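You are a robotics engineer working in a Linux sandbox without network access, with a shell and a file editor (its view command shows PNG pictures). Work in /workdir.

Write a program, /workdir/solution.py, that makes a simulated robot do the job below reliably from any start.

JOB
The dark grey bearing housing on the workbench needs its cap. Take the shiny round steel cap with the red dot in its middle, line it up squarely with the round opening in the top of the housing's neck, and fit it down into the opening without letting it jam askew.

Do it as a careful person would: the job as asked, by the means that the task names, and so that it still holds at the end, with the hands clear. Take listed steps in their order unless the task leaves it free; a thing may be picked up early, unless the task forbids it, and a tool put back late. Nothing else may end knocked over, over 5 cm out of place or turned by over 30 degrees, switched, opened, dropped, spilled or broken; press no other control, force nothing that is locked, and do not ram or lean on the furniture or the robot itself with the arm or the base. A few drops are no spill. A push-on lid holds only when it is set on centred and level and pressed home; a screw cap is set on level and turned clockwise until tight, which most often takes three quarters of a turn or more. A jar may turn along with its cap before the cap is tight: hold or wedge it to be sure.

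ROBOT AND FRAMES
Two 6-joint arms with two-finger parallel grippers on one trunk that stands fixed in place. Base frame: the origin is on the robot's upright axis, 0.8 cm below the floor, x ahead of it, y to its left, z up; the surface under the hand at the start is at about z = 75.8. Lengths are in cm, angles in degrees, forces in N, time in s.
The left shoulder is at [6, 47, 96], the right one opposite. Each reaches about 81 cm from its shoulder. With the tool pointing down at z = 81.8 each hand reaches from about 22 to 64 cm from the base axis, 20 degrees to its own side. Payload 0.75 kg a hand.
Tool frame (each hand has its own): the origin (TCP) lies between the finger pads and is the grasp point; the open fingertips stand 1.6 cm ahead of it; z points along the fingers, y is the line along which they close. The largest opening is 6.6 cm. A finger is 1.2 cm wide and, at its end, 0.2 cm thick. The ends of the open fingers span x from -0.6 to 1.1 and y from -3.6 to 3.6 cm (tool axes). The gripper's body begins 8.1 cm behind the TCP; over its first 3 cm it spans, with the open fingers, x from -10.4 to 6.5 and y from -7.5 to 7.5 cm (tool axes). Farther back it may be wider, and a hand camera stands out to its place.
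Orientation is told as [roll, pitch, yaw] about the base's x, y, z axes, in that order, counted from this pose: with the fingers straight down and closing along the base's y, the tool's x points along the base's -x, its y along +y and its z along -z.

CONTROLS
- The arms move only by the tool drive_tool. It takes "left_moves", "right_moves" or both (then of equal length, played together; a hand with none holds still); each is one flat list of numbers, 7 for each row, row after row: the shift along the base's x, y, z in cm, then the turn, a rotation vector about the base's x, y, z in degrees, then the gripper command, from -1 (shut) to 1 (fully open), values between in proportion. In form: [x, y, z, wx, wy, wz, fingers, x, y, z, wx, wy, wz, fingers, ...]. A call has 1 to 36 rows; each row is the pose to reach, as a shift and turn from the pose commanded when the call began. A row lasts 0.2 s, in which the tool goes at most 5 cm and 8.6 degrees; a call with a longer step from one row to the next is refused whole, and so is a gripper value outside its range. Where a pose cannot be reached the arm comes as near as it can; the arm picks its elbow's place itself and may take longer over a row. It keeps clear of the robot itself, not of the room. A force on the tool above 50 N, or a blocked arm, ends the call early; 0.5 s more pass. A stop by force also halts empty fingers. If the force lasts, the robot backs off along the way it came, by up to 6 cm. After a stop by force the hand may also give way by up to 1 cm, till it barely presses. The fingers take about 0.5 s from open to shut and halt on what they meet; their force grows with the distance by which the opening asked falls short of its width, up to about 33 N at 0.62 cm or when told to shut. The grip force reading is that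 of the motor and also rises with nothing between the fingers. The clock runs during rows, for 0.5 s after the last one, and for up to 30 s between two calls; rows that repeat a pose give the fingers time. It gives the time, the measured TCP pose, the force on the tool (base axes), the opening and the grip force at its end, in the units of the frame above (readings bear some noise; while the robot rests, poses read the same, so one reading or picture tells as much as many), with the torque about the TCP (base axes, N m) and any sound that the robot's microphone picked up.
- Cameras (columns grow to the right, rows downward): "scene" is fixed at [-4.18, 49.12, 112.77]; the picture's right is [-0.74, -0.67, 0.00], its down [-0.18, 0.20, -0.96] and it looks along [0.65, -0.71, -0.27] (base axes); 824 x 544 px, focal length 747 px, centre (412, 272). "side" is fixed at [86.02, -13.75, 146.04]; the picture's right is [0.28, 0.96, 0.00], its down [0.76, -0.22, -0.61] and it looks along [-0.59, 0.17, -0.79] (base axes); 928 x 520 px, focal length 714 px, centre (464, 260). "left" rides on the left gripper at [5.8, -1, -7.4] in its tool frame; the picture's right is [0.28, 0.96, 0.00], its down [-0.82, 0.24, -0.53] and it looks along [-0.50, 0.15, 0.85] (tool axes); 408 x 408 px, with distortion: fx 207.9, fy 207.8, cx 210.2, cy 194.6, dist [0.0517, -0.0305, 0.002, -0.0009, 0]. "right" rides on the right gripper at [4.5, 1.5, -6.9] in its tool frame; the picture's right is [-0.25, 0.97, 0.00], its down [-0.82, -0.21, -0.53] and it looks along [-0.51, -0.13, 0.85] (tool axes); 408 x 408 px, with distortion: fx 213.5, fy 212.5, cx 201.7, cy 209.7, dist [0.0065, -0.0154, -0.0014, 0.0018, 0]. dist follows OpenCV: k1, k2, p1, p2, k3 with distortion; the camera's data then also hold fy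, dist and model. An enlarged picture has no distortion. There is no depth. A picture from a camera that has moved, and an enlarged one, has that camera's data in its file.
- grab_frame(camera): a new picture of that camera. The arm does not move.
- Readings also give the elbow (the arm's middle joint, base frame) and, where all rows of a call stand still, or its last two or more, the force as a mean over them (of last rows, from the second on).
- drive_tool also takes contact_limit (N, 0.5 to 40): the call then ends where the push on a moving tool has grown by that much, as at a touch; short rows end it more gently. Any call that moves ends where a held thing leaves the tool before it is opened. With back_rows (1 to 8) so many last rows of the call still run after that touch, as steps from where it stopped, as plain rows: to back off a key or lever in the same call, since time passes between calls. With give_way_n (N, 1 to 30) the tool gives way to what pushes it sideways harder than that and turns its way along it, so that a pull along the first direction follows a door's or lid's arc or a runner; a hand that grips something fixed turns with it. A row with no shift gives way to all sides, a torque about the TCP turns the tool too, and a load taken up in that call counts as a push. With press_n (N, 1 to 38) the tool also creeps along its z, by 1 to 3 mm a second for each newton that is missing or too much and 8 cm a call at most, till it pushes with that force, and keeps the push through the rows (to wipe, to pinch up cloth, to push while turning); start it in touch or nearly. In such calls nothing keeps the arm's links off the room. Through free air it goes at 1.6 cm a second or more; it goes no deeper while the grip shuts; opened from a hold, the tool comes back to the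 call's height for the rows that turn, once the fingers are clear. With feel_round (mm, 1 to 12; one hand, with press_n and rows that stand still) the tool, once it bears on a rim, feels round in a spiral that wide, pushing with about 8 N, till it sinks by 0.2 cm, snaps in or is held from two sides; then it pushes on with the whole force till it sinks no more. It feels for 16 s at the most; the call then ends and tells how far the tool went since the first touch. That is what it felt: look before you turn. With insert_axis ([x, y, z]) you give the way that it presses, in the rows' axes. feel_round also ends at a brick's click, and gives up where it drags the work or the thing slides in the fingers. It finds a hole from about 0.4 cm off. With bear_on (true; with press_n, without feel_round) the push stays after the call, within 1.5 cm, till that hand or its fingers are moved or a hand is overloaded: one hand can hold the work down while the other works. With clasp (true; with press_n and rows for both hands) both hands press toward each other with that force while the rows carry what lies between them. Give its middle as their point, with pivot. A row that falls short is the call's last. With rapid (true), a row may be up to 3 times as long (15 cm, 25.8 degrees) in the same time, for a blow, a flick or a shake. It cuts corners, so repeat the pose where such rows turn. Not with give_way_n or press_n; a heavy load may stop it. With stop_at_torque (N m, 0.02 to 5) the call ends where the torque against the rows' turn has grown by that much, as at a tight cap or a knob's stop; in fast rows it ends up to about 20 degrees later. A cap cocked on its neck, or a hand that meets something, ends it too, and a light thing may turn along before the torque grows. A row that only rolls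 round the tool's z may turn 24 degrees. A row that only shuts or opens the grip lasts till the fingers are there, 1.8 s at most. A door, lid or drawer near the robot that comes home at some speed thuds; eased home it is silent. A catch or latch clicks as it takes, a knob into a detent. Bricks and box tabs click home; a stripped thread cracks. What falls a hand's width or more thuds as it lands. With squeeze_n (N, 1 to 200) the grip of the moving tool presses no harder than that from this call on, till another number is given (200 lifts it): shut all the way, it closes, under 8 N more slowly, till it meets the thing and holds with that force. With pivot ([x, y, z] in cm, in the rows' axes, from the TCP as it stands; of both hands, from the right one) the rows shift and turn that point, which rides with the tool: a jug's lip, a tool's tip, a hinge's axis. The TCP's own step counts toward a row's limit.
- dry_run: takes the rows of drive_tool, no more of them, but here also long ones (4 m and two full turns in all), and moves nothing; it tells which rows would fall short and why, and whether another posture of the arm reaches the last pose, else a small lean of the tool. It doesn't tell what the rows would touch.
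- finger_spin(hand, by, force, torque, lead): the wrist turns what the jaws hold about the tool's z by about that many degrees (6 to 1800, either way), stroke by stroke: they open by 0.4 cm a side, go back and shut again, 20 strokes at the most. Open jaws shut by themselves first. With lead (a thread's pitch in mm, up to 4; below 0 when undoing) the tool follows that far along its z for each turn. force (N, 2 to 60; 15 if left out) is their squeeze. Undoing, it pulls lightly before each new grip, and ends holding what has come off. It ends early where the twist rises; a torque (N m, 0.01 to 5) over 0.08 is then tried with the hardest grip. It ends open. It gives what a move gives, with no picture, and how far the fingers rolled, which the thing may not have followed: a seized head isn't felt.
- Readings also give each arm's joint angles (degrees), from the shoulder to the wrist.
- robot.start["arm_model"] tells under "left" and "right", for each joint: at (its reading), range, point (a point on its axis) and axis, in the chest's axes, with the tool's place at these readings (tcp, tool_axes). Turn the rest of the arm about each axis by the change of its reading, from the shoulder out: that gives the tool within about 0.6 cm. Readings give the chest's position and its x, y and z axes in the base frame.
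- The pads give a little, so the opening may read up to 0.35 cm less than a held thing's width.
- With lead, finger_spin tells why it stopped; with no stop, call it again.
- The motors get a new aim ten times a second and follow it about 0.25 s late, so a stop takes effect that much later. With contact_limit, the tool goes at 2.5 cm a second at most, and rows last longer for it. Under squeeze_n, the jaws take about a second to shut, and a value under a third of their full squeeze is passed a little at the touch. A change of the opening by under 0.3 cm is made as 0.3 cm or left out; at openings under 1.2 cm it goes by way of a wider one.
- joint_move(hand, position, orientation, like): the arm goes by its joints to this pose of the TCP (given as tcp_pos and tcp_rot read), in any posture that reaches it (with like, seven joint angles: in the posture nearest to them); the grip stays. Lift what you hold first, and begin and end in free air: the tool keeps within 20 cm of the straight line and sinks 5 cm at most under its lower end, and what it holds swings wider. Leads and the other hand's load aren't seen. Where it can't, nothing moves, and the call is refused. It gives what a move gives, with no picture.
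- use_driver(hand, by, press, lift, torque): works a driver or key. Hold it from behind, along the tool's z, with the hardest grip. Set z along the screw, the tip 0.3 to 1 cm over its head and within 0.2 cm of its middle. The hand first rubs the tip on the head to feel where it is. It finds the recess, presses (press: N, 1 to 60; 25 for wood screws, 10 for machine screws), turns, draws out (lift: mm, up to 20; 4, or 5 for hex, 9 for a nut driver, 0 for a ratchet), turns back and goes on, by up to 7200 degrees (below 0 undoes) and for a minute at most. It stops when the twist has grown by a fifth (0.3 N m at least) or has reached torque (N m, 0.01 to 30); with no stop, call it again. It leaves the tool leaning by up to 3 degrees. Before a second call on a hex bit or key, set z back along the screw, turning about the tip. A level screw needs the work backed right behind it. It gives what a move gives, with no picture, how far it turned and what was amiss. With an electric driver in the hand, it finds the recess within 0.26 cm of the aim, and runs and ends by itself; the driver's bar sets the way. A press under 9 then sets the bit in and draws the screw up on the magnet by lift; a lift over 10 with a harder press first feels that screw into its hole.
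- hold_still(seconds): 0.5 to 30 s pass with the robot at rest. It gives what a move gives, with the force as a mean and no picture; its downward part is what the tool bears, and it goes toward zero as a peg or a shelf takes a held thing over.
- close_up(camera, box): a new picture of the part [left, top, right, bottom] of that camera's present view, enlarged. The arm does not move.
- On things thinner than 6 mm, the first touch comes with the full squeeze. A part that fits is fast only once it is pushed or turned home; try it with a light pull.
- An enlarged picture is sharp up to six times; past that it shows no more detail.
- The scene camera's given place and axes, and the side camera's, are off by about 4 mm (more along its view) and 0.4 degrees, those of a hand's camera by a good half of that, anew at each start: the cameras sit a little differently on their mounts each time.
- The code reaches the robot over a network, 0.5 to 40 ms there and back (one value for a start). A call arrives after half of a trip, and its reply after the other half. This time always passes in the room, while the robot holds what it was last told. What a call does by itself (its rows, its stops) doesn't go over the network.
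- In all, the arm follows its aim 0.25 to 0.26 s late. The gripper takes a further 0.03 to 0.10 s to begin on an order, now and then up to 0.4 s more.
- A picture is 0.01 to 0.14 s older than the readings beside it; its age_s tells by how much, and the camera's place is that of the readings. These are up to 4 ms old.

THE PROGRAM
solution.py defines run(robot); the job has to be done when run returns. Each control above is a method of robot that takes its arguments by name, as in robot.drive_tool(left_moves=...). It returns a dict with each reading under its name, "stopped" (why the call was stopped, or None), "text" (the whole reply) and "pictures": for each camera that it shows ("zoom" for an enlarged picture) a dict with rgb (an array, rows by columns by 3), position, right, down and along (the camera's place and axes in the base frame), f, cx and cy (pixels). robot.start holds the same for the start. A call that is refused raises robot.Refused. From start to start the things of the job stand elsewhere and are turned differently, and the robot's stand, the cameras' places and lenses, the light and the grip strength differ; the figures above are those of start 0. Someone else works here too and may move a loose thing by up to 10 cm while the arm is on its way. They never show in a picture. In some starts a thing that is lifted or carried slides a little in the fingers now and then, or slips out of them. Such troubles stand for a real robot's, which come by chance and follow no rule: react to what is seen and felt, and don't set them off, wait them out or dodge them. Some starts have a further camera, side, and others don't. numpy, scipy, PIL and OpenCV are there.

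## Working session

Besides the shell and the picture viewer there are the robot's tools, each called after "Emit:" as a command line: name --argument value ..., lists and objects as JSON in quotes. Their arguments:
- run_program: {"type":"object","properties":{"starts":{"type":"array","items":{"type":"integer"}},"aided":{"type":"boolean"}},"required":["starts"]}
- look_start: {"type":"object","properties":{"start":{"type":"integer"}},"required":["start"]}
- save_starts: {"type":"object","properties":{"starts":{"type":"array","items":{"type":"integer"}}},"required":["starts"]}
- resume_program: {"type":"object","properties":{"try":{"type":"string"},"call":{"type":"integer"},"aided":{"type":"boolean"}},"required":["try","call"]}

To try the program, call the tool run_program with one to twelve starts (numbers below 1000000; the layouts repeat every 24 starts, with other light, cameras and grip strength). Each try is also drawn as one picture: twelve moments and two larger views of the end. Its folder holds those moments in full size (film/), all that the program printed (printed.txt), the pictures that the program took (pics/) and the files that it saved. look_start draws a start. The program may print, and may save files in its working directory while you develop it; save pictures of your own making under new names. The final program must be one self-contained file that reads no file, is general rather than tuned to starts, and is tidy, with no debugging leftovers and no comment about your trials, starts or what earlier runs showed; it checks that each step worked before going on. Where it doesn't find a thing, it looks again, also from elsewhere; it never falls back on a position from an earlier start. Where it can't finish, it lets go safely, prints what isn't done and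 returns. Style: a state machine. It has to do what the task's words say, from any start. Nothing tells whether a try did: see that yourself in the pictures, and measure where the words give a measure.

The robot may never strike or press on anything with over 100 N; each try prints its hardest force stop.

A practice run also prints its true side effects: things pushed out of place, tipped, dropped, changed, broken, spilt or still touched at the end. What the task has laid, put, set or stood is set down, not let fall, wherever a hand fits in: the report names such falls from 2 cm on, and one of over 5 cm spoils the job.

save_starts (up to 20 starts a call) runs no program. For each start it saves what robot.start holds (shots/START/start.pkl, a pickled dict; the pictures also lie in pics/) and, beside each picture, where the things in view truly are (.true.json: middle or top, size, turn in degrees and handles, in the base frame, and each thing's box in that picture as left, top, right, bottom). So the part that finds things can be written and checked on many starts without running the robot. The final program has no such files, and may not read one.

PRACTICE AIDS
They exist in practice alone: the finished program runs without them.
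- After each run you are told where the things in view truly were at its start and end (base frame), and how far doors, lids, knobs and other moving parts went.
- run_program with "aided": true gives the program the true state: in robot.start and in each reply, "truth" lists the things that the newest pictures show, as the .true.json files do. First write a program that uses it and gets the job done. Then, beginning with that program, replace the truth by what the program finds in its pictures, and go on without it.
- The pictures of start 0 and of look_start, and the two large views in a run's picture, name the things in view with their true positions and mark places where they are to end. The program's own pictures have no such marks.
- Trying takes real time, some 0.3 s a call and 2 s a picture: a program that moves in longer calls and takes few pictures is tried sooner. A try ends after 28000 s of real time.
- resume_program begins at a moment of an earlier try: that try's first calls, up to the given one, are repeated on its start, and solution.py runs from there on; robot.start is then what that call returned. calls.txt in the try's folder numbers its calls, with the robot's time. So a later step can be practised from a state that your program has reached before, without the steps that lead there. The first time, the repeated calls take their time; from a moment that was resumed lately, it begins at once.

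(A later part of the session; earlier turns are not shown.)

```bash
cd /workdir && sed -n 1,520p solution.py
```

```text
"""Fit the steel cap into the bore of the bearing housing.

Both parts are bodies of revolution, so their poses are found by fitting their
circular edges in the pictures. Near the work, the hand's camera sees the
fingertips, the cap and the bore at once, and the arm is steered by what lies
between them, not by its own readings. Lengths are in cm.
"""
import itertools
from dataclasses import dataclass
from functools import cached_property

import cv2
import numpy as np
from scipy import ndimage
from scipy.spatial.transform import Rotation

UP = np.array([0.0, 0.0, 1.0])
TOOL_DOWN = np.diag([-1.0, 1.0, -1.0])
BENCH_ABOUT = 75.8      # rough bench height, to begin a search with
SURE_SUPPORT = 0.6      # share of a part's edges that must be seen when its place isn't known yet


# ---------------------------------------------------------------- geometry

def unit(v):
    return v / (np.linalg.norm(v, axis=-1, keepdims=True) + 1e-12)


def turn(rotvec):
    return Rotation.from_rotvec(rotvec).as_matrix()


def rotvec_of(matrix):
    return Rotation.from_matrix(matrix).as_rotvec()


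def swing(a, b):
    """The shortest rotation vector that takes direction a to direction b."""
    cross = np.cross(a, b)
    return unit(cross) * np.arctan2(np.linalg.norm(cross), a @ b)


def degrees_between(a, b):
    return float(np.degrees(np.linalg.norm(swing(a, b))))


def across(axis):
    """Two unit vectors square to the axis and to each other."""
    first = unit(np.cross(axis, [0.0, 1.0, 0.0] if abs(axis[1]) < 0.9 else UP))
    return first, np.cross(axis, first)


def spokes_round(axis, count):
    """Unit vectors evenly spread round the axis."""
    first, second = across(axis)
    angle = (np.arange(count)[:, None] + 0.5) * 2 * np.pi / count
    return np.cos(angle) * first + np.sin(angle) * second


def flat_distance(a, b):
    return np.linalg.norm((np.asarray(a) - np.asarray(b))[..., :2], axis=-1)


@dataclass
class Pose:
    """A round part: the middle of its top, its axis, and how well it was seen."""
    top: np.ndarray
    axis: np.ndarray
    support: float = 0.0

    def moved(self, rotation, origin_from, origin_to):
        return Pose(origin_to + rotation @ (self.top - origin_from), rotation @ self.axis, self.support)

    def polar(self, points):
        """Distance from the axis and height above the top."""
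        offset = points - self.top
        height = offset @ self.axis
        return np.sqrt(np.maximum((offset ** 2).sum(-1) - height ** 2, 0.0)), height


def best_of(poses):
    return max(poses, key=lambda pose: pose.support)


# ---------------------------------------------------------------- pictures

class View:
    """A picture with its camera."""

    def __init__(self, picture):
        self.rgb = np.asarray(picture["rgb"], np.float32)[..., :3]
        self.size = np.array(self.rgb.shape[1::-1])
        self.eye = np.array(picture["position"], float)
        self.axes = Rotation.from_matrix([picture["right"], picture["down"], picture["along"]]).as_matrix()
        self.focal = np.array([picture["f"], picture.get("fy", picture["f"])], float)
        self.middle = np.array([picture["cx"], picture["cy"]], float) - 0.5
        self.dist = np.array(picture.get("dist", np.zeros(5)), float)
        self._smooth = {}

    def depth(self, points):
        return (points - self.eye) @ self.axes[2]

    def pixels_per_cm(self, point):
        return self.focal[0] / max(self.depth(point), 1.0)

    def project(self, points):
        local = (points - self.eye) @ self.axes.T
        xy = local[..., :2] / np.maximum(local[..., 2:], 0.05)
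        if self.dist.any():
            k1, k2, p1, p2, k3 = self.dist
            x, y = np.moveaxis(np.clip(xy, -3.0, 3.0), -1, 0)
            r2 = np.minimum(x * x + y * y, 2.5)
            gain = 1 + r2 * (k1 + r2 * (k2 + r2 * k3))
            xy = np.stack([x * gain + 2 * p1 * x * y + p2 * (r2 + 2 * x * x),
                           y * gain + 2 * p2 * x * y + p1 * (r2 + 2 * y * y)], -1)
        return xy * self.focal + self.middle

    def shows(self, pixels, margin=2.0):
        return ((pixels >= margin) & (pixels <= self.size - 1 - margin)).all(-1)

    def behind(self, bodies):
        """A function that tells which points are covered by these convex bodies (arrays of corners)."""
        mask = np.zeros(self.rgb.shape[:2], np.uint8)
        for corners in bodies:
            cv2.fillConvexPoly(mask, cv2.convexHull(np.round(self.project(corners)).astype(np.int32)), 1)

        def hidden(points):
            u, v = np.moveaxis(np.clip(np.round(self.project(points)), 0, self.size - 1).astype(int), -1, 0)
            return mask[v, u] > 0
        return hidden

    def smooth(self, sigma):
        """The blurred picture on a scale that evens out contrast between dark and bright."""
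        sigma = round(2 * sigma) / 2
        if sigma not in self._smooth:
            self._smooth[sigma] = cv2.GaussianBlur(np.log(self.rgb + 60.0), (0, 0), sigma)
        return self._smooth[sigma]

    @cached_property
    def warmth(self):
        """Red over green: near zero on steel and grey paint, high on wood and on the dot."""
        rgb = cv2.GaussianBlur(self.rgb, (0, 0), 0.7)
        return (rgb[..., 0] - rgb[..., 1]) / (rgb[..., 0] + rgb[..., 1] + 30.0)


def sample(image, pixels):
    """Bilinear values of the image at an array of pixels of shape (rows, columns, 2)."""
    return cv2.remap(image, pixels.astype(np.float32), None, cv2.INTER_LINEAR, borderMode=cv2.BORDER_REPLICATE)


def outline_in(view, points, tangents):
    """Pixels of edge points, and the edges' normals in the picture."""
    pixels = view.project(points)
    along = unit(view.project(points + 0.01 * tangents) - pixels)
    return pixels, np.stack([along[..., 1], -along[..., 0]], -1)


def nearest_edges(view, pixels, normals, reach):
    """For each pixel, the signed distance along its normal to the likeliest edge, and a weight."""
    sigma = max(1.0, reach / 5)
    steps = np.linspace(-reach - 1, reach + 1, 2 * int(min(2 * reach, 14)) + 5)
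    step = steps[1] - steps[0]
    line = pixels[:, None] + steps[None, :, None] * normals[:, None]
    side = 1.5 * sigma * np.stack([-normals[:, 1], normals[:, 0]], -1)[:, None]
    lanes = [sample(view.smooth(sigma), line + k * side) for k in (-1, 0, 1)]
    slope = np.gradient(sum(lanes) / 3, step, axis=1) * sigma
    strength = np.linalg.norm(slope, axis=-1)
    skew = np.linalg.norm(lanes[2] - lanes[0], axis=-1)[:, 1:-1] / 3
    before, peak, after = strength[:, :-2], strength[:, 1:-1], strength[:, 2:]
    is_edge = (peak >= before) & (peak > after) & (peak > 0.012) & (peak > 2 * skew)
    offset = steps[1:-1] + 0.5 * step * (before - after) / np.minimum(before - 2 * peak + after, -1e-9) * is_edge
    weight = is_edge * peak / (peak + 0.03)
    best = np.argmax(weight * np.exp(-(offset / reach) ** 2), axis=1)
    rows = np.arange(len(pixels))
    return offset[rows, best], weight[rows, best]


def robust_step(design, offset, weight, scale, prior, prior_offset):
    """Least squares for design @ x = offset without the outliers, held by prior * (x - prior_offset) = 0."""
    x = np.zeros(design.shape[1])
    for spread in (2 * scale, scale, scale):
        w = weight / (1 + ((offset - design @ x) / spread) ** 2) ** 2 / scale ** 2
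        x = np.linalg.solve(design.T @ (design * w[:, None]) + np.diag(prior ** 2),
                            design.T @ (w * offset) + prior ** 2 * prior_offset)
    return x


def edge_gradients(view, points, pixels, normals):
    """How far each edge moves along its normal, in pixels, per cm that its point moves."""
    return np.stack([((view.project(points + 0.01 * e) - pixels) * normals).sum(-1) for e in np.eye(3)], -1) / 0.01


# ---------------------------------------------------------------- round parts

def nothing_hidden(points):
    return np.zeros(points.shape[:-1], bool)


class Sheet:
    """A square grid in a plane, onto which pictures are straightened."""

    def __init__(self, middle, axis, half, cell):
        steps = cell * np.arange(-round(half / cell), round(half / cell) + 1)
        first, second = across(axis)
        self.points = middle + steps[None, :, None] * first + steps[:, None, None] * second
        self.middle, self.axis, self.cell = middle, axis, cell

    def _spokes(self, radius):
        steps = self.cell * np.arange(-int(radius / self.cell) - 2, int(radius / self.cell) + 3)
        return steps[None, :] + 1j * steps[:, None]

    def ring_mean(self, values, inner, outer):
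        radius = np.abs(self._spokes(outer))
        ring = ((radius >= inner) & (radius <= outer)).astype(np.float32)
        return cv2.filter2D(values, -1, ring / ring.sum())

    def roundness(self, view, radii, height, hidden):
        """For each cell, how well the picture's edges follow circles round it (1 at best)."""
        points = self.points + height * self.axis
        pixels = view.project(points)
        image = sample(view.smooth(max(0.5, 0.5 * self.cell * view.pixels_per_cm(self.middle))), pixels)
        slope = (cv2.Sobel(image, -1, 1, 0) + 1j * cv2.Sobel(image, -1, 0, 1)) / 8
        grain = (slope ** 2).sum(-1) / ((np.abs(slope) ** 2).sum(-1) + 0.04 ** 2)
        grain = grain * (view.shows(pixels) & ~hidden(points))
        spokes = self._spokes(max(radii))
        ring = sum(np.exp(-((np.abs(spokes) - r) / self.cell) ** 2) / r for r in radii)
        pattern = np.exp(2j * np.angle(spokes)) * ring / ring.sum()
        return sum(cv2.filter2D(np.float32(part(grain)), -1, np.float32(part(pattern))) for part in (np.real, np.imag))

    def peaks(self, score, count):
        is_peak = score == ndimage.maximum_filter(score, int(2.0 / self.cell) | 1)
        order = np.argsort(-score[is_peak])[:count]
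        return list(self.points[is_peak][order])


class RoundPart:
    """A body of revolution. Heights count from its top."""

    CHAMFER = 0.1
    FACETS = 0.994      # mean radius of its many-sided outline over the radius of the corners
    circles = ()        # sharp edges: radius, height
    beads = ()          # outlines of a raised round bead: radius, height, signed half thickness
    rings = ()          # solid rings: inner radius, outer radius, foot, top
    marks = ()          # what a coarse search goes by: height, radii

    def likeness(self, view, sheet, hidden):
        """For each cell of the sheet, how much the picture looks as if the part's top were there."""
        return np.mean([sheet.roundness(view, radii, height, hidden) for height, radii in self.marks], axis=0)

    def blocks(self, pose, points, eye, grow=-0.02):
        """Which points the part hides from the eye."""
        way = np.concatenate([np.arange(0.06, 1.0, 0.1), np.arange(1.0, 12.0, 0.3)])
        radius, height = pose.polar(points[..., None, :] + way[:, None] * unit(eye - points)[..., None, :])
        radius = radius / self.FACETS
        blocked = nothing_hidden(points)
        for inner, outer, foot, top in self.rings:
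            wall = np.minimum(radius - inner, outer - radius) + grow
            face = np.minimum(height - foot, top - height) + grow
            blocked |= ((wall > 0) & (face > 0) & (wall + face > self.CHAMFER)).any(-1)
        return blocked

    def edges(self, pose, eye):
        """Points on the edges that the eye can see, and their tangents."""
        spoke = spokes_round(pose.axis, 71)
        tangent = np.cross(pose.axis, spoke)
        points = [pose.top + self.FACETS * r * spoke + h * pose.axis for r, h in self.circles]
        for r, h, half in self.beads:
            core = pose.top + self.FACETS * r * spoke + h * pose.axis
            outline = core + half * unit(np.cross(tangent, eye - core))
            points.append(outline - np.minimum(pose.polar(outline)[1], 0.0)[:, None] * pose.axis)
        tangents = np.tile(tangent, (len(points), 1))
        points = np.concatenate(points)
        seen = ~self.blocks(pose, points, eye)
        return points[seen], tangents[seen]

    def _measure(self, view, pose, reach, hidden):
        points, tangents = self.edges(pose, view.eye)
        pixels, normals = outline_in(view, points, tangents)
        keep = view.shows(pixels) & ~hidden(points)
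        if keep.sum() < 90:
            return None
        points, pixels, normals = points[keep], pixels[keep], normals[keep]
        return (points, pixels, normals) + nearest_edges(view, pixels, normals, reach)

    def fit(self, view, guess, hidden, first_reach):
        """Pull the edges onto the picture's, searching less far (cm) in each round."""
        pose = Pose(guess.top, guess.axis)
        for reach_cm in np.geomspace(first_reach, 0.045, 7):
            reach = max(2.0, reach_cm * view.pixels_per_cm(pose.top))
            found = self._measure(view, pose, reach, hidden)
            if found is None:
                return pose
            points, pixels, normals, offset, weight = found
            by_shift = edge_gradients(view, points, pixels, normals)
            hinges = np.array(across(pose.axis))
            design = np.hstack([by_shift, np.cross(points - pose.top, by_shift) @ hinges.T])
            step = robust_step(design, offset, weight, reach / 2.5, np.array([0.5, 0.5, 0.5, 15, 15]), np.zeros(5))
            pose = Pose(pose.top + step[:3], turn(step[3:] @ hinges) @ pose.axis)
        slack = max(0.5, 0.022 * view.pixels_per_cm(pose.top))
        found = self._measure(view, pose, max(2.0, 2 * slack), hidden)
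        if found is not None:
            offset, weight = found[3:]
            pose.support = float(np.mean(np.minimum(2 * weight, 1) * np.exp(-0.5 * (offset / slack) ** 2)))
        return pose

    def locate(self, view, guess, hidden, doubt):
        """The best fit within about doubt (cm) of the guess."""
        sight = guess.top - view.eye
        fits = [self.fit(view, guess, hidden, reach) for reach in (0.1, 0.3)]
        for nearer in min(0.12, doubt / np.linalg.norm(sight)) * np.linspace(-1, 1, 7):
            sheet = Sheet(guess.top - nearer * sight, guess.axis, self.radius + doubt, self.radius / 25)
            top = sheet.peaks(self.likeness(view, sheet, hidden), 1)[0]
            fits.append(self.fit(view, Pose(top, guess.axis), hidden, 0.08 * self.radius))
        best = best_of(fits)
        sight = best.top - view.eye
        for shift in (0.1 / self.radius * sight, 0.12 * view.axes[1]):
            fits += [self.fit(view, Pose(best.top + s * shift, best.axis), hidden, 0.12) for s in (-1, 1)]
        return best_of(fits)


class Housing(RoundPart):
    radius = 5.0
    height = 7.2
    least_support = 0.36
    BORE_DEPTH = 5.6
    circles = ((2.1, -0.1), (2.2, 0.0), (2.6, 0.0), (2.7, -0.1), (2.7, -1.1), (2.1, -1.3), (4.2, -1.2),
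               (4.3, -1.3), (4.3, -1.9), (4.9, -2.0), (5.0, -2.1), (6.8, -5.7))
    rings = ((2.1, 2.7, -1.2, 0.0), (2.1, 4.3, -2.0, -1.2), (2.1, 5.0, -5.65, -2.0), (-1.0, 6.8, -7.2, -5.65))
    marks = ((0.0, (2.1,)), (0.0, (2.7,)), (-1.2, (4.25,)), (-2.0, (5.0,)), (-5.6, (6.8,)))

    def clearance(self, pose, points):
        """How far the points keep off the housing, its lugs included."""
        radius, height = pose.polar(points)
        steps = ((2.7, 0.0), (6.0, -1.1), (8.4, -5.5))
        return min(np.maximum(radius - r, height - h).min() for r, h in steps)


class Disc(RoundPart):
    """The cap's body, which looks the same from both sides."""
    radius = 2.0
    height = 1.2
    circles = ((1.9, 0.0), (2.0, -0.1), (2.0, -1.1))
    rings = ((-1.0, 2.0, -1.2, 0.0),)
    marks = ((0.0, (1.9,)),)

    def fit(self, view, guess, hidden, first_reach):
        """A fit counts for less if the colour in its middle is that of the other side."""
        pose = super().fit(view, guess, hidden, first_reach)
        rings = pose.top + np.array([0.2, 1.0])[:, None, None] * spokes_round(pose.axis, 16)
        dot, steel = np.median(sample(view.warmth, view.project(rings)), axis=1)
        pose.support *= np.interp(dot - steel, [0.01, 0.05], self.if_plain_or_red)
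        return pose

    def middle(self, pose):
        return pose.top - self.height / 2 * pose.axis


class Underside(Disc):
    least_support = 0.6
    if_plain_or_red = (1.0, 0.5)


class Cap(Disc):
    least_support = 0.5
    if_plain_or_red = (0.65, 1.0)
    circles = ((0.4, 0.05),) + Disc.circles
    beads = ((1.63, 0.04, -0.085), (1.63, 0.04, 0.085))

    def likeness(self, view, sheet, hidden):
        warmth = sample(view.warmth, view.project(sheet.points))
        steel = sheet.ring_mean(warmth, 0.8, 1.4)
        uneven = np.sqrt(np.maximum(sheet.ring_mean(warmth ** 2, 0.8, 1.4) - steel ** 2, 0.0))
        dot = sheet.ring_mean(warmth, 0.0, 0.36) - steel - 2 * uneven
        return super().likeness(view, sheet, hidden) + 0.5 * dot / (np.abs(dot) + 0.1)


HOUSING, CAP, UNDERSIDE = Housing(), Cap(), Underside()


# ---------------------------------------------------------------- fingers

TIP = np.array([0.3, 0.0, 1.6])     # between the fingertips, in the tool frame
TIP_HALF_WIDTH = 0.45
WIDEST = 6.6

# One finger, from the middle of its tip's inner edge; y points outward.
FINGER_EDGES = np.array([[[-1.877, 0.392, -4.04], [-0.448, -0.019, -0.027]],
                         [[-0.448, -0.019, -0.027], [0.449, -0.005, 0.023]],
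                         [[0.512, 0.071, 0.147], [1.153, 1.530, -3.04]],
                         [[-0.096, 0.178, -1.657], [-0.929, 0.420, -4.04]]])
FINGER_HULL = np.array([[-0.5, -0.06, 0.05], [0.5, -0.06, 0.08], [0.56, 0.15, 0.2],
                        [-2.5, 0.5, -5.6], [1.6, 0.5, -5.6], [1.7, 2.7, -5.4], [-2.5, 2.7, -5.6]])


class Fingers:
    """Where the fingers truly are, as seen from the hand's camera, in the tool frame as read."""

    def __init__(self):
        self.tip = TIP.copy()
        self.support = 0.0

    @staticmethod
    def _both(shape, width):
        return [(shape + [0.0, width / 2, 0.0]) * [1, side, 1] for side in (-1, 1)]

    def calibrate(self, view, position, rotation, width):
        """Fit the fingers' outlines in a picture of the hand's camera; keep the best fit so far."""
        ends = np.concatenate(self._both(FINGER_EDGES, width))
        share = np.linspace(0.08, 0.92, 18)[None, :, None]
        shape = (ends[:, :1] * (1 - share) + ends[:, 1:] * share).reshape(-1, 3) @ rotation.T + position
        tangents = np.repeat(unit(ends[:, 1] - ends[:, 0]), share.size, 0) @ rotation.T
        scale = view.pixels_per_cm(position + rotation @ TIP)
        for start in itertools.product((-0.5, 0.0, 0.5), (-0.5, 0.0, 0.5), (-0.8, 0.0, 0.8)):
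            tip = TIP + start @ view.axes @ rotation
            for reach in np.maximum(2.0, scale * np.array([0.5, 0.5, 0.3, 0.3, 0.2, 0.12, 0.08, 0.05])):
                points = shape + rotation @ tip
                pixels, normals = outline_in(view, points, tangents)
                offset, weight = nearest_edges(view, pixels, normals, reach)
                weight = weight * view.shows(pixels)
                design = edge_gradients(view, points, pixels, normals) @ rotation
                tip = tip + robust_step(design, offset, weight, reach / 2.5, np.full(3, 3.0), TIP - tip)
            found = np.minimum(2 * weight, 1) * np.exp(-0.5 * (offset / 0.6) ** 2)
            support = min(half.mean() for half in np.split(found, 2))
            if support > self.support and np.linalg.norm(tip - TIP) < 2.0:
                self.tip, self.support = tip, support

    def bodies(self, position, rotation, width):
        """The corners of both fingers in the base frame."""
        return [(hull + self.tip) @ rotation.T + position for hull in self._both(FINGER_HULL, width)]


# ---------------------------------------------------------------- cameras and arms

class Blocked(Exception):
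    """A move was ended early."""


class Camera:
    """A camera that stands still."""

    doubt = 1.5     # how far from its expected place a part may appear, in cm

    def __init__(self, robot, name):
        self.robot, self.name = robot, name
        self.whole = View(robot.start["pictures"][name])

    def _placed(self, view):
        return view

    def lens(self):
        """The camera's present geometry (with an old picture)."""
        return self.whole

    def in_front(self):
        """Convex bodies known to hide things from this camera."""
        return []

    def picture(self):
        return self._placed(View(self.robot.grab_frame(camera=self.name)["pictures"][self.name]))

    def change(self, view, sheet):
        """How much the picture differs from the first one round each cell of the sheet."""
        pixels = view.project(sheet.points)
        differs = np.linalg.norm(view.smooth(1.0) - self.whole.smooth(1.0), axis=-1)
        differs = np.float32(np.minimum(sample(differs, pixels), 0.4) * view.shows(pixels))
        return 4 * (sheet.ring_mean(differs, 0.0, 2.0) - sheet.ring_mean(differs, 4.0, 6.0))

    def close_up(self, point, radius):
        """An enlarged view of the ball round the point, or None if that is out of sight."""
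        lens = self.lens()
        middle = lens.project(point)
        if lens.depth(point) < 2.0 or not lens.shows(middle):
            return None
        rim = lens.project(point + radius * spokes_round(unit(point - lens.eye), 12))
        low = np.clip(np.minimum(rim.min(0), middle - 24), 0, lens.size)
        high = np.clip(np.maximum(rim.max(0), middle + 24), 0, lens.size)
        reply = self.robot.close_up(camera=self.name, box=[int(v) for v in (*low, *high)])
        return self._placed(View(reply["pictures"]["zoom"]))

    def measure(self, part, guess, doubt=None):
        """The part's pose if it is seen near the guess, else None."""
        doubt = doubt or self.doubt
        view = self.close_up(guess.top, part.radius + doubt + 0.5)
        if view is None:
            return None
        pose = part.locate(view, guess, view.behind(self.in_front()), doubt)
        return pose if pose.support >= part.least_support else None

    def measure_tumbled(self, place):
        """The side that a cap lying any way up near the place shows, and that side's pose; else None."""
        view = self.close_up(place, 6.0)
        if view is None:
            return None
        hidden, sight = view.behind(self.in_front()), unit(view.eye - place)
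        axes = [UP] + [turn(np.radians(tilt) * hinge) @ UP for tilt in (30, 60, 90) for hinge in spokes_round(UP, 16)]
        axes = [axis for axis in axes if axis @ sight > 0.2]
        blob = best_of(UNDERSIDE.locate(view, Pose(place, axis), hidden, 3.5) for axis in axes[::2])
        ray = CAP.middle(blob) - view.eye
        middle = view.eye + ray * (place[2] - view.eye[2]) / min(ray[2], -1.0)
        for face in (CAP, UNDERSIDE):
            pose = best_of(face.locate(view, Pose(middle + CAP.height / 2 * axis, axis), hidden, 2.5) for axis in axes)
            pose = face.locate(view, pose, hidden, 0.5)
            if pose.support >= SURE_SUPPORT and pose.axis @ sight > 0.2:
                return face, pose
        return None


class HandCamera(Camera):
    """The camera on a gripper. Each of its pictures also tells where the arm now is."""

    doubt = 2.5

    def __init__(self, arm):
        super().__init__(arm.robot, arm.side)
        self.arm = arm
        self.mount_place = (self.whole.eye - arm.position) @ arm.rotation
        self.mount_axes = self.whole.axes @ arm.rotation

    def _mounted(self, view):
        view.eye = self.arm.position + self.arm.rotation @ self.mount_place
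```

```bash
cd /workdir && sed -n 520,960p solution.py
```

```text
        view.eye = self.arm.position + self.arm.rotation @ self.mount_place
        view.axes = self.mount_axes @ self.arm.rotation.T
        return view

    def _placed(self, view):
        self.arm.rotation_read = view.axes.T @ self.mount_axes
        self.arm.position = view.eye - self.arm.rotation_read @ self.mount_place
        return self._mounted(view)

    def lens(self):
        return self._mounted(self.whole)

    def in_front(self):
        return self.arm.fingers.bodies(self.arm.position, self.arm.rotation, self.arm.width)

    def change(self, view, sheet):
        return 0.0


class Chain:
    """The kinematics of an arm's six moving joints."""

    MOVING = [0, 1, 3, 4, 5, 6]

    def __init__(self, start, side):
        model = start["arm_model"][side]
        chest, axes = np.array(start["chest position"]), np.array(start["chest axes"])
        self.rest = np.radians(model["at"])[self.MOVING]
        self.pivots = np.array(model["point"])[self.MOVING] @ axes + chest
        self.axes = unit(np.array(model["axis"])[self.MOVING] @ axes)
        self.position = np.array(model["tcp"]) @ axes + chest
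        self.rotation = Rotation.from_matrix((np.array(model["tool_axes"]) @ axes).T).as_matrix()
        self.shoulder, elbow, wrist = self.pivots[[1, 2, 4]]
        self.upper_arm, self.forearm = np.linalg.norm(elbow - self.shoulder), np.linalg.norm(wrist - elbow)
        self.stretch = self.upper_arm + self.forearm
        self.hand_length = np.linalg.norm(self.position - wrist)

    def forward(self, joints):
        """The tool's position, rotation and Jacobian."""
        rotation, shift, axes, pivots = np.eye(3), np.zeros(3), [], []
        for pivot, axis, step in zip(self.pivots, self.axes, turn(self.axes * (joints - self.rest)[:, None])):
            axes.append(rotation @ axis)
            pivots.append(rotation @ pivot + shift)
            rotation, shift = rotation @ step, shift + rotation @ (pivot - step @ pivot)
        position = rotation @ self.position + shift
        return position, rotation @ self.rotation, np.hstack([np.cross(axes, position - np.array(pivots)), axes]).T

    def _to_wrist(self, position, rotation):
        return position - self.hand_length * rotation[:, 2] - self.shoulder

    def spare_reach(self, position, rotation):
        return self.stretch - np.linalg.norm(self._to_wrist(position, rotation))

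    def wrist_bend(self, position, rotation):
        """Degrees by which the tool points down or sideways from the forearm."""
        line = self._to_wrist(position, rotation)
        length, sideways = np.linalg.norm(line), unit(np.cross(UP, line))
        cosine = (self.forearm ** 2 + length ** 2 - self.upper_arm ** 2) / (2 * self.forearm * length)
        forearm = turn(np.arccos(np.clip(cosine, -1, 1)) * sideways) @ line / length
        along, aside, down = np.array([forearm, sideways, np.cross(sideways, forearm)]) @ rotation[:, 2]
        return np.degrees(np.arctan2(np.hypot(aside, max(down, 0.0)), along))

    def inverse(self, position, rotation, joints):
        """Joint angles for the pose, drawn toward the shoulder if it is out of reach."""
        inward = unit((self.shoulder - position) * [1, 1, 0])
        position = position + 1.2 * max(0.0, 0.6 - self.spare_reach(position, rotation)) * inward
        for _ in range(40):
            at, turned, jacobian = self.forward(joints)
            step = np.linalg.lstsq(jacobian, np.append(position - at, rotvec_of(rotation @ turned.T)), rcond=None)[0]
            largest = np.abs(step).max()
            if largest < 1e-6:
                break
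            joints = joints + step * min(1.0, 0.15 / largest)
        return joints


class Arm:
    """One arm. Its joints stick, so each is led across its dead band whenever it reverses."""

    DEAD_BAND = np.radians([0.24, 2.2, 0.5, 0.4, 0.45, 0.4])
    JERK = np.radians([0.08, 0.16, 0.16, 0.16, 0.2, 0.12])      # how unevenly a joint follows a small step
    SHOULDER = 1
    MOST_ROWS = 36
    FIRM, LIGHT = 200, 4    # squeeze, N
    MOST_LAG = 0.9      # how much farther than in free air the aim may lie below the hand

    def __init__(self, robot, side):
        self.robot, self.side = robot, side
        self.chain = Chain(robot.start, side)
        self.skew = np.eye(3)               # the tool's true rotation against the one read, with the arm ahead
        self.aim = self.chain.rest.copy()   # commanded joint angles
        self.wind = self.DEAD_BAND / 2      # where each aim lies within its dead band
        self.grip = 1.0
        self._take(robot.start)
        self.free_lag = self._lag()
        self.camera = HandCamera(self)
        self.fingers = Fingers()
        self.see_fingers(self.camera.whole)

    def _take(self, readings):
        names = ("tcp_pos", "tcp_rot", "grip_width", "joint angles")
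        self.position, angles, self.width, joints = (np.array(readings[f"{self.side}_{name}"], float) for name in names)
        self.rotation_read = Rotation.from_euler("xyz", angles, degrees=True).as_matrix() @ TOOL_DOWN
        self.joints_read = np.radians(joints)[Chain.MOVING]

    def _heading(self, point):
        outward = point - self.chain.shoulder
        return turn(np.arctan2(outward[1], outward[0]) * UP)

    def _skew_at(self, position):
        heading = self._heading(position)
        return heading @ self.skew @ heading.T

    def _as_read(self, tip, rotation):
        """The TCP's position and rotation as they would be read with the fingertips in this pose."""
        position = tip - rotation @ self.fingers.tip
        return position, self._skew_at(position).T @ rotation

    @property
    def rotation(self):
        return self._skew_at(self.position) @ self.rotation_read

    @property
    def tip(self):
        return self.position + self.rotation @ self.fingers.tip

    def see_fingers(self, view):
        self.fingers.calibrate(view, self.position, self.rotation, self.width)

    def level_by(self, pose):
        """Correct the tool's read tilt by a part known to stand upright; returns its corrected pose."""
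        correction, heading = turn(swing(pose.axis, UP)), self._heading(self.position)
        self.skew = heading.T @ correction @ heading @ self.skew
        return pose.moved(correction, self.position, self.position)

    def facing(self, point, lean, twist=0.0):
        """Tool rotation over a point: fingers down, leaning away from the shoulder, turned by twist."""
        return self._heading(point) @ Rotation.from_euler("yz", [-lean, twist], degrees=True).as_matrix() @ TOOL_DOWN

    def _angles(self, point, rotation):
        """The tool's lean about two level axes and its twist, as seen from the shoulder."""
        local = self._heading(point).T @ rotation @ TOOL_DOWN.T
        lean = swing(UP, local[:, 2])
        return lean + rotvec_of(turn(-lean) @ local)

    def spare_reach(self, tip, rotation):
        """What is left of the arm's stretch. A nearly straight wrist can't be steered, so it counts as little."""
        pose = self._as_read(tip, rotation)
        return min(self.chain.spare_reach(*pose), (self.chain.wrist_bend(*pose) - 12.0) / 5.0)

    def _joints_for(self, tip, rotation, seed):
        return self.chain.inverse(*self._as_read(tip, rotation), seed)

    def _joints(self):
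        return self._joints_for(self.tip, self.rotation, self.joints_read)

    def _jacobian(self):
        """How the fingertips shift and the tool turns with each joint."""
        jacobian = self.chain.forward(self._joints())[2]
        jacobian[:3] += np.cross(jacobian[3:].T, self.tip - self.position).T
        return jacobian

    def _lag(self):
        return self.position[2] - self.chain.forward(self.aim - self.wind)[0][2]

    def bears(self):
        """Whether the hand rests on something."""
        return self._lag() - self.free_lag > self.MOST_LAG

    def _send(self, plan, squeeze=FIRM):
        """Command one pair of aim and wind in each row."""
        for first in range(0, len(plan), self.MOST_ROWS):
            origin, turned, _ = self.chain.forward(self.aim)
            part, rows = plan[first:first + self.MOST_ROWS], []
            for aim, _ in part:
                position, rotation, _ = self.chain.forward(aim)
                rows += [*(position - origin), *np.degrees(rotvec_of(rotation @ turned.T)), self.grip]
            reply = self.robot.drive_tool(squeeze_n=squeeze, **{f"{self.side}_moves": [float(v) for v in rows]})
            self._take(reply)
            self.aim, self.wind = part[-1]
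            if reply["stopped"] or np.degrees(np.abs(self.aim - self.joints_read)).max() > 40:
                self.aim, self.wind = self._joints(), self.DEAD_BAND / 2
                raise Blocked(reply["stopped"] or "the arm took another posture")

    def _play(self, steps):
        """Turn the joints by these steps, one in each row."""
        aim, wind, plan = self.aim, self.wind, []
        for step in steps:
            wound = np.where(np.abs(step) < 1e-4, wind, (step > 0) * self.DEAD_BAND)
            aim, wind = aim + step + wound - wind, wound
            plan.append((aim, wind))
        self._send(plan)

    def move(self, tip, rotation, pace=2.0):
        """Take the fingertips straight through free air to a pose, at a mean of pace cm a row."""
        start, first, last = self.tip, self._angles(self.tip, self.rotation), self._angles(tip, rotation)
        spin = max(np.linalg.norm(last - first), np.linalg.norm(rotvec_of(rotation @ self.rotation.T)))
        count = 2 + int(max(np.linalg.norm(tip - start) / pace, np.degrees(spin) / 3.0))
        path = [self._joints()]
        for share in (1 - np.cos(np.linspace(0, np.pi, count + 1)[1:])) / 2:
            point, angles = start + share * (tip - start), first + share * (last - first)
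            turned = self._heading(point) @ turn(angles * [1, 1, 0]) @ turn(angles * UP) @ TOOL_DOWN
            path.append(self._joints_for(point, turned, path[-1]))
        self._play([*np.diff(path, axis=0), np.zeros(6)])
        self.free_lag = self._lag()

    def rise_to(self, height):
        if self.tip[2] < height - 0.5:
            self.move(np.append(self.tip[:2], height), self.rotation)

    def arc(self):
        """The way that the shoulder alone takes the fingertips, for each cm upward."""
        way = self._jacobian()[:3, self.SHOULDER]
        return way / way[2]

    def sink(self):
        """Lower the hand a little by the shoulder alone, which disturbs its place least; False if it bears."""
        start = self.tip[2]
        step = -0.15 * np.eye(6)[self.SHOULDER] / self._jacobian()[2, self.SHOULDER]
        while self.tip[2] > start - 0.08:
            if self.bears():
                return False
            self._play([step])
        return True

    def press_down(self, lowest):
        """Sink until the hand bears, or the fingertips are at this height."""
        while self.tip[2] > lowest and self.sink():
            pass

    def settle(self, tip, rotation, sideways, vertical, tilt, tries):
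        """Nudge the hand toward the pose; True if it was within these bounds (cm, degrees) to begin with."""
        weights = np.diag(1 / np.array([sideways, sideways, vertical, *np.radians([tilt, tilt, 8.0])]))
        weights[:2, 2] = -self.arc()[:2] / sideways
        for done in range(tries):
            error = weights @ np.append(tip - self.tip, rotvec_of(rotation @ self.rotation.T))
            if max(np.linalg.norm(error[:2]), abs(error[2]), np.linalg.norm(error[3:5])) < 1:
                return done == 0
            if error[2] < 0 and self.bears():
                raise Blocked("the hand rests on something")
            step = self._best_step(weights @ self._jacobian(), error)
            rows = 1 + int(np.degrees(np.abs(step).max()) / 2.0)
            self._play([step / rows] * rows)
        return False

    def _best_step(self, jacobian, error):
        """The step that should leave the least error, given that each joint it uses adds some of its own."""
        options = []
        for used in itertools.islice(itertools.product((0, 1), repeat=6), 1, None):
            step = np.linalg.lstsq(jacobian * used, error, rcond=None)[0] * used
            crossing = np.abs((step > 0) * self.DEAD_BAND - self.wind)
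            scatter = (self.JERK + 0.06 * crossing + 0.1 * np.abs(step)) * used
            options.append((np.sum((jacobian @ step - error) ** 2) + 0.3 * np.sum((jacobian * scatter) ** 2), step))
        return min(options, key=lambda option: option[0])[1]

    def grip_to(self, width):
        self.grip = 2 * width / WIDEST - 1
        self._send([(self.aim, self.wind)] * 5)

    def open_to(self, width):
        """Move the fingers. Joints and grip are eased first, so that neither hand nor cap springs away."""
        self._send([(self.aim - self.wind + self.DEAD_BAND / 2, self.DEAD_BAND / 2)] * 3, self.LIGHT)
        self.grip = 2 * width / WIDEST - 1
        self._send([(self.aim, self.wind)] * 4, self.LIGHT if width else self.FIRM)


# ---------------------------------------------------------------- planning

GRIP_DEPTH = 0.6        # fingertips below the cap's top: its lower half stays free to enter the bore
APPROACH_WIDTH = 6.0
EASY_LEAN = 18          # beyond this lean of the tool, the other hand first brings the cap nearer
HARD_LEAN = 27          # beyond this one, the cap is first brought nearer by either hand
LEANS = np.arange(0, 46, 3)
SPARE_REACH = 2.5       # what should be left of the arm's stretch
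ENOUGH_ROOM = 1.5
LEAST_REACH = 0.9
ROBOT_FRONT = 17.5      # the hand stays ahead of this x, clear of the robot's own frame
MOST_TILT = 4.0         # degrees between the axes of cap and bore that still count as square


class BenchMap:
    """How far each spot near a point of the bench is from anything that isn't bare wood."""

    def __init__(self, view, hidden, cap, level):
        self.sheet = sheet = Sheet(np.append(cap.top[:2], level), UP, 36.0, 0.25)
        pixels = view.project(sheet.points)
        seen = view.shows(pixels) & (view.depth(sheet.points) > 1) & ~hidden(sheet.points)
        warmth = cv2.GaussianBlur(sample(view.warmth, pixels), (0, 0), 1.0)
        light = sample(view.smooth(1.0), pixels).mean(-1)
        off_cap = flat_distance(sheet.points, cap.top)
        round_cap = seen & (off_cap > 3.5) & (off_cap < 9.0)
        wood, lit = np.median(warmth[round_cap]), np.median(light[round_cap])
        steel = np.median(sample(view.warmth, view.project(cap.top + spokes_round(cap.axis, 24)[None])))
        bare = (warmth > min(steel + 0.3 * (wood - steel), wood - 0.05)) & (warmth < wood + 0.16)
        bare &= np.abs(light - lit) < 0.55
        bare |= view.behind([cap_body(cap, 0.5)])(sheet.points)
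        taken = ndimage.binary_opening(seen & ~bare, np.ones((3, 3)))
        self.to_things = ndimage.distance_transform_edt(~taken) * sheet.cell
        self.surely_free = ndimage.distance_transform_edt(seen & ~taken) * sheet.cell

    def room_at(self, points):
        cells = (points - self.sheet.points[0, 0]) @ np.array(across(UP)).T / self.sheet.cell
        return sample(np.float32(self.to_things), cells[None]).min()


def cap_body(cap, margin):
    rim = (CAP.radius + margin) * spokes_round(cap.axis, 24)
    return np.concatenate([cap.top + rim + margin * cap.axis, cap.top + rim - CAP.height * cap.axis])


def hand_outline(width):
    """Points on the outside of the gripper and its camera, from between the fingertips, in tool axes."""
    levels = ((0.15, (-0.5, 0.5), 0.2), (-1.5, (-1.0, 0.9), 0.9), (-3.0, (-1.6, 1.2), 1.6), (-6.0, (-2.5, 3.0), 2.8))
    fingers = [(x, side * (width / 2 + y), z) for z, xs, thick in levels
               for x in xs for y in (0, thick) for side in (-1, 1)]
    body = [(x, y, -9.7) for x in np.linspace(-10.7, 6.2, 8) for y in np.linspace(-7.5, 7.5, 7)]
    return np.array(fingers + body + [(5.5, y, -8.0) for y in (-2.5, 0.0, 2.5)])


def least_lean(arm, tip):
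    """The smallest lean at which the arm reaches the point with ease, or infinity."""
    return next((lean for lean in LEANS if arm.spare_reach(tip, arm.facing(tip, lean)) >= SPARE_REACH), np.inf)


def choose_grasp(arm, cap, housing, needed, bench):
    """Cost, lean and twist of the best grasp clear of the housing and other things; the cost is infinite if none is."""
    outline = hand_outline(APPROACH_WIDTH)
    tip = cap.top - GRIP_DEPTH * cap.axis
    wanted = np.clip(EASY_LEAN, needed, needed + 9)     # leaves reach to spare, should the cap turn in the fingers
    options = []
    for lean, twist in itertools.product(range(-30, 46, 3), range(-90, 91, 15)):
        rotation = turn(swing(UP, cap.axis)) @ arm.facing(tip, lean, twist)
        points = tip + outline @ rotation.T
        spare = arm.spare_reach(tip, rotation)
        clear = HOUSING.clearance(housing, points)
        lowest_of_body = points[outline[:, 2] < -5, 2].min() - (housing.top[2] - HOUSING.height)
        if spare < 1.0 or clear < -0.2 or lowest_of_body < 1.5:
            continue
        room = bench.room_at(points[outline[:, 2] > -2]) if bench else np.inf
        eye = tip + rotation @ (arm.camera.mount_place - arm.fingers.tip)
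        unseen = HOUSING.blocks(housing, cap.top + spokes_round(cap.axis, 12), eye, grow=0.3).mean()
        cost = abs(lean - wanted) + 2 * max(0, needed - lean) + 0.12 * abs(twist) + 10 * max(0, SPARE_REACH - spare)
        cost += 40 * max(0, 1.2 - clear) + 8 * max(0, 0.8 - room) + 15 * max(0, ROBOT_FRONT - points[:, 0].min())
        options.append((cost + 150 * unseen, lean, twist))
    return min(options, default=(np.inf, 0, 0))


def room_for(arm, housing, tip, rotation):
    """The least of what the pose leaves in reach, to the housing and to the robot's frame, up to ENOUGH_ROOM."""
    points = tip + hand_outline(APPROACH_WIDTH) @ rotation.T
    clear = min(HOUSING.clearance(housing, points), points[:, 0].min() - ROBOT_FRONT)
    return min(arm.spare_reach(tip, rotation), clear + 0.5, ENOUGH_ROOM)


def choose_vantage(arm, housing):
    """A pose in reach from which the hand's camera looks down the bore."""
    options = []
    for lean, twist, slant in itertools.product(range(-12, 37, 6), range(-150, 151, 30), (0, 6, 12)):
        rotation = arm.facing(housing.top, lean, twist)
        along = rotation @ arm.camera.mount_axes[2]
        sight = turn(np.radians(slant) * unit(swing(-UP, along))) @ -UP
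        tip = housing.top - 14.0 * sight - rotation @ (arm.camera.mount_place - arm.fingers.tip)
        cost = slant + 0.08 * abs(twist) + 0.2 * abs(lean) + 3 * max(0, degrees_between(sight, along) - 24)
        options.append((cost + 30 * max(0, 1.5 - arm.spare_reach(tip, rotation)), tip, rotation))
    return min(options, key=lambda option: option[0])[1:]


def leaning_cap(housing, low_side, tilt):
    """The pose of a cap that stands on its edge on the bore's floor, tilted (degrees) down toward low_side."""
    sine, cosine = np.sin(np.radians(tilt)), np.cos(np.radians(tilt))
    axis = cosine * housing.axis + sine * low_side
    middle = housing.top + (CAP.radius * sine + CAP.height / 2 * cosine - HOUSING.BORE_DEPTH) * housing.axis
    return Pose(middle + CAP.height / 2 * axis, axis)


def choose_straddle(arm, tip, direction):
    """The most upright tool rotation in reach at which the fingers close along this level direction."""
    closing = arm.facing(tip, 0)[:, 1]
    twist = swing(closing, direction if closing @ direction > 0 else -direction)
    rotations = [arm.facing(tip, lean) @ turn(-twist) for lean in LEANS]
    return next((rotation for rotation in rotations if arm.spare_reach(tip, rotation) > 1.2), rotations[-1])


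# ---------------------------------------------------------------- the job

class Job:
    """The state machine. Each state does a step, checks it and returns the next state."""

    MOST_STEPS = 120
    MOST_RESCUES = 6

    def __init__(self, robot):
        self.robot = robot
        self.arms = [Arm(robot, side) for side in ("left", "right")]
        self.fixed = [Camera(robot, name) for name in ("side", "scene") if name in robot.start["pictures"]]
        self.arm = self.arms[0]     # the arm at work
        self.cap = None             # last seen poses, base frame
        self.housing = None
        self.face = CAP             # the side of the cap that its pose is told by
        self.angles = (0, 0)        # lean and twist of the chosen grasp
        self.more_lean = 0          # asked of the next grasp, after one that fell short of the bore
        self.held = None            # the cap's pose from the fingertips, in tool axes, while it is held
        self.relay = False          # whether the arm at work only takes the cap to a better place
        self.spot = None            # where the cap's top will be when it is set down
        self.rescues = 0            # how often a leaning or standing cap had to be laid flat
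        self.problem = "the cap is not in the housing"

    def run(self):
        state = self.survey
        for _ in range(self.MOST_STEPS):
            print("state:", state.__name__)
            state = self.attempt(state)
            if state is None:
                break
        self.withdraw()
        print(f"NOT DONE: {self.problem}." if self.problem else "Done: the cap lies level at the bottom of the bore.")

    def attempt(self, state):
        try:
            return state()
        except (Blocked, self.robot.Refused) as reason:
            print("interrupted:", reason)
            return self.recover

    def withdraw(self):
        """Set down what is still held and take both hands clear."""
        if self.held is not None:
            self.attempt(self.set_down)
        self.attempt(self.let_go)
        self.attempt(self.park_both)

    # ---- states

    def survey(self):
        """Find the housing and the cap."""
        housing = self.find(HOUSING)
        if housing is None:
            return self.give_up("the housing was not found")
        self.housing = housing
        self.face, self.cap = CAP, self.find(CAP, roam=False)
        return self.plan if self.cap else self.inspect
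```

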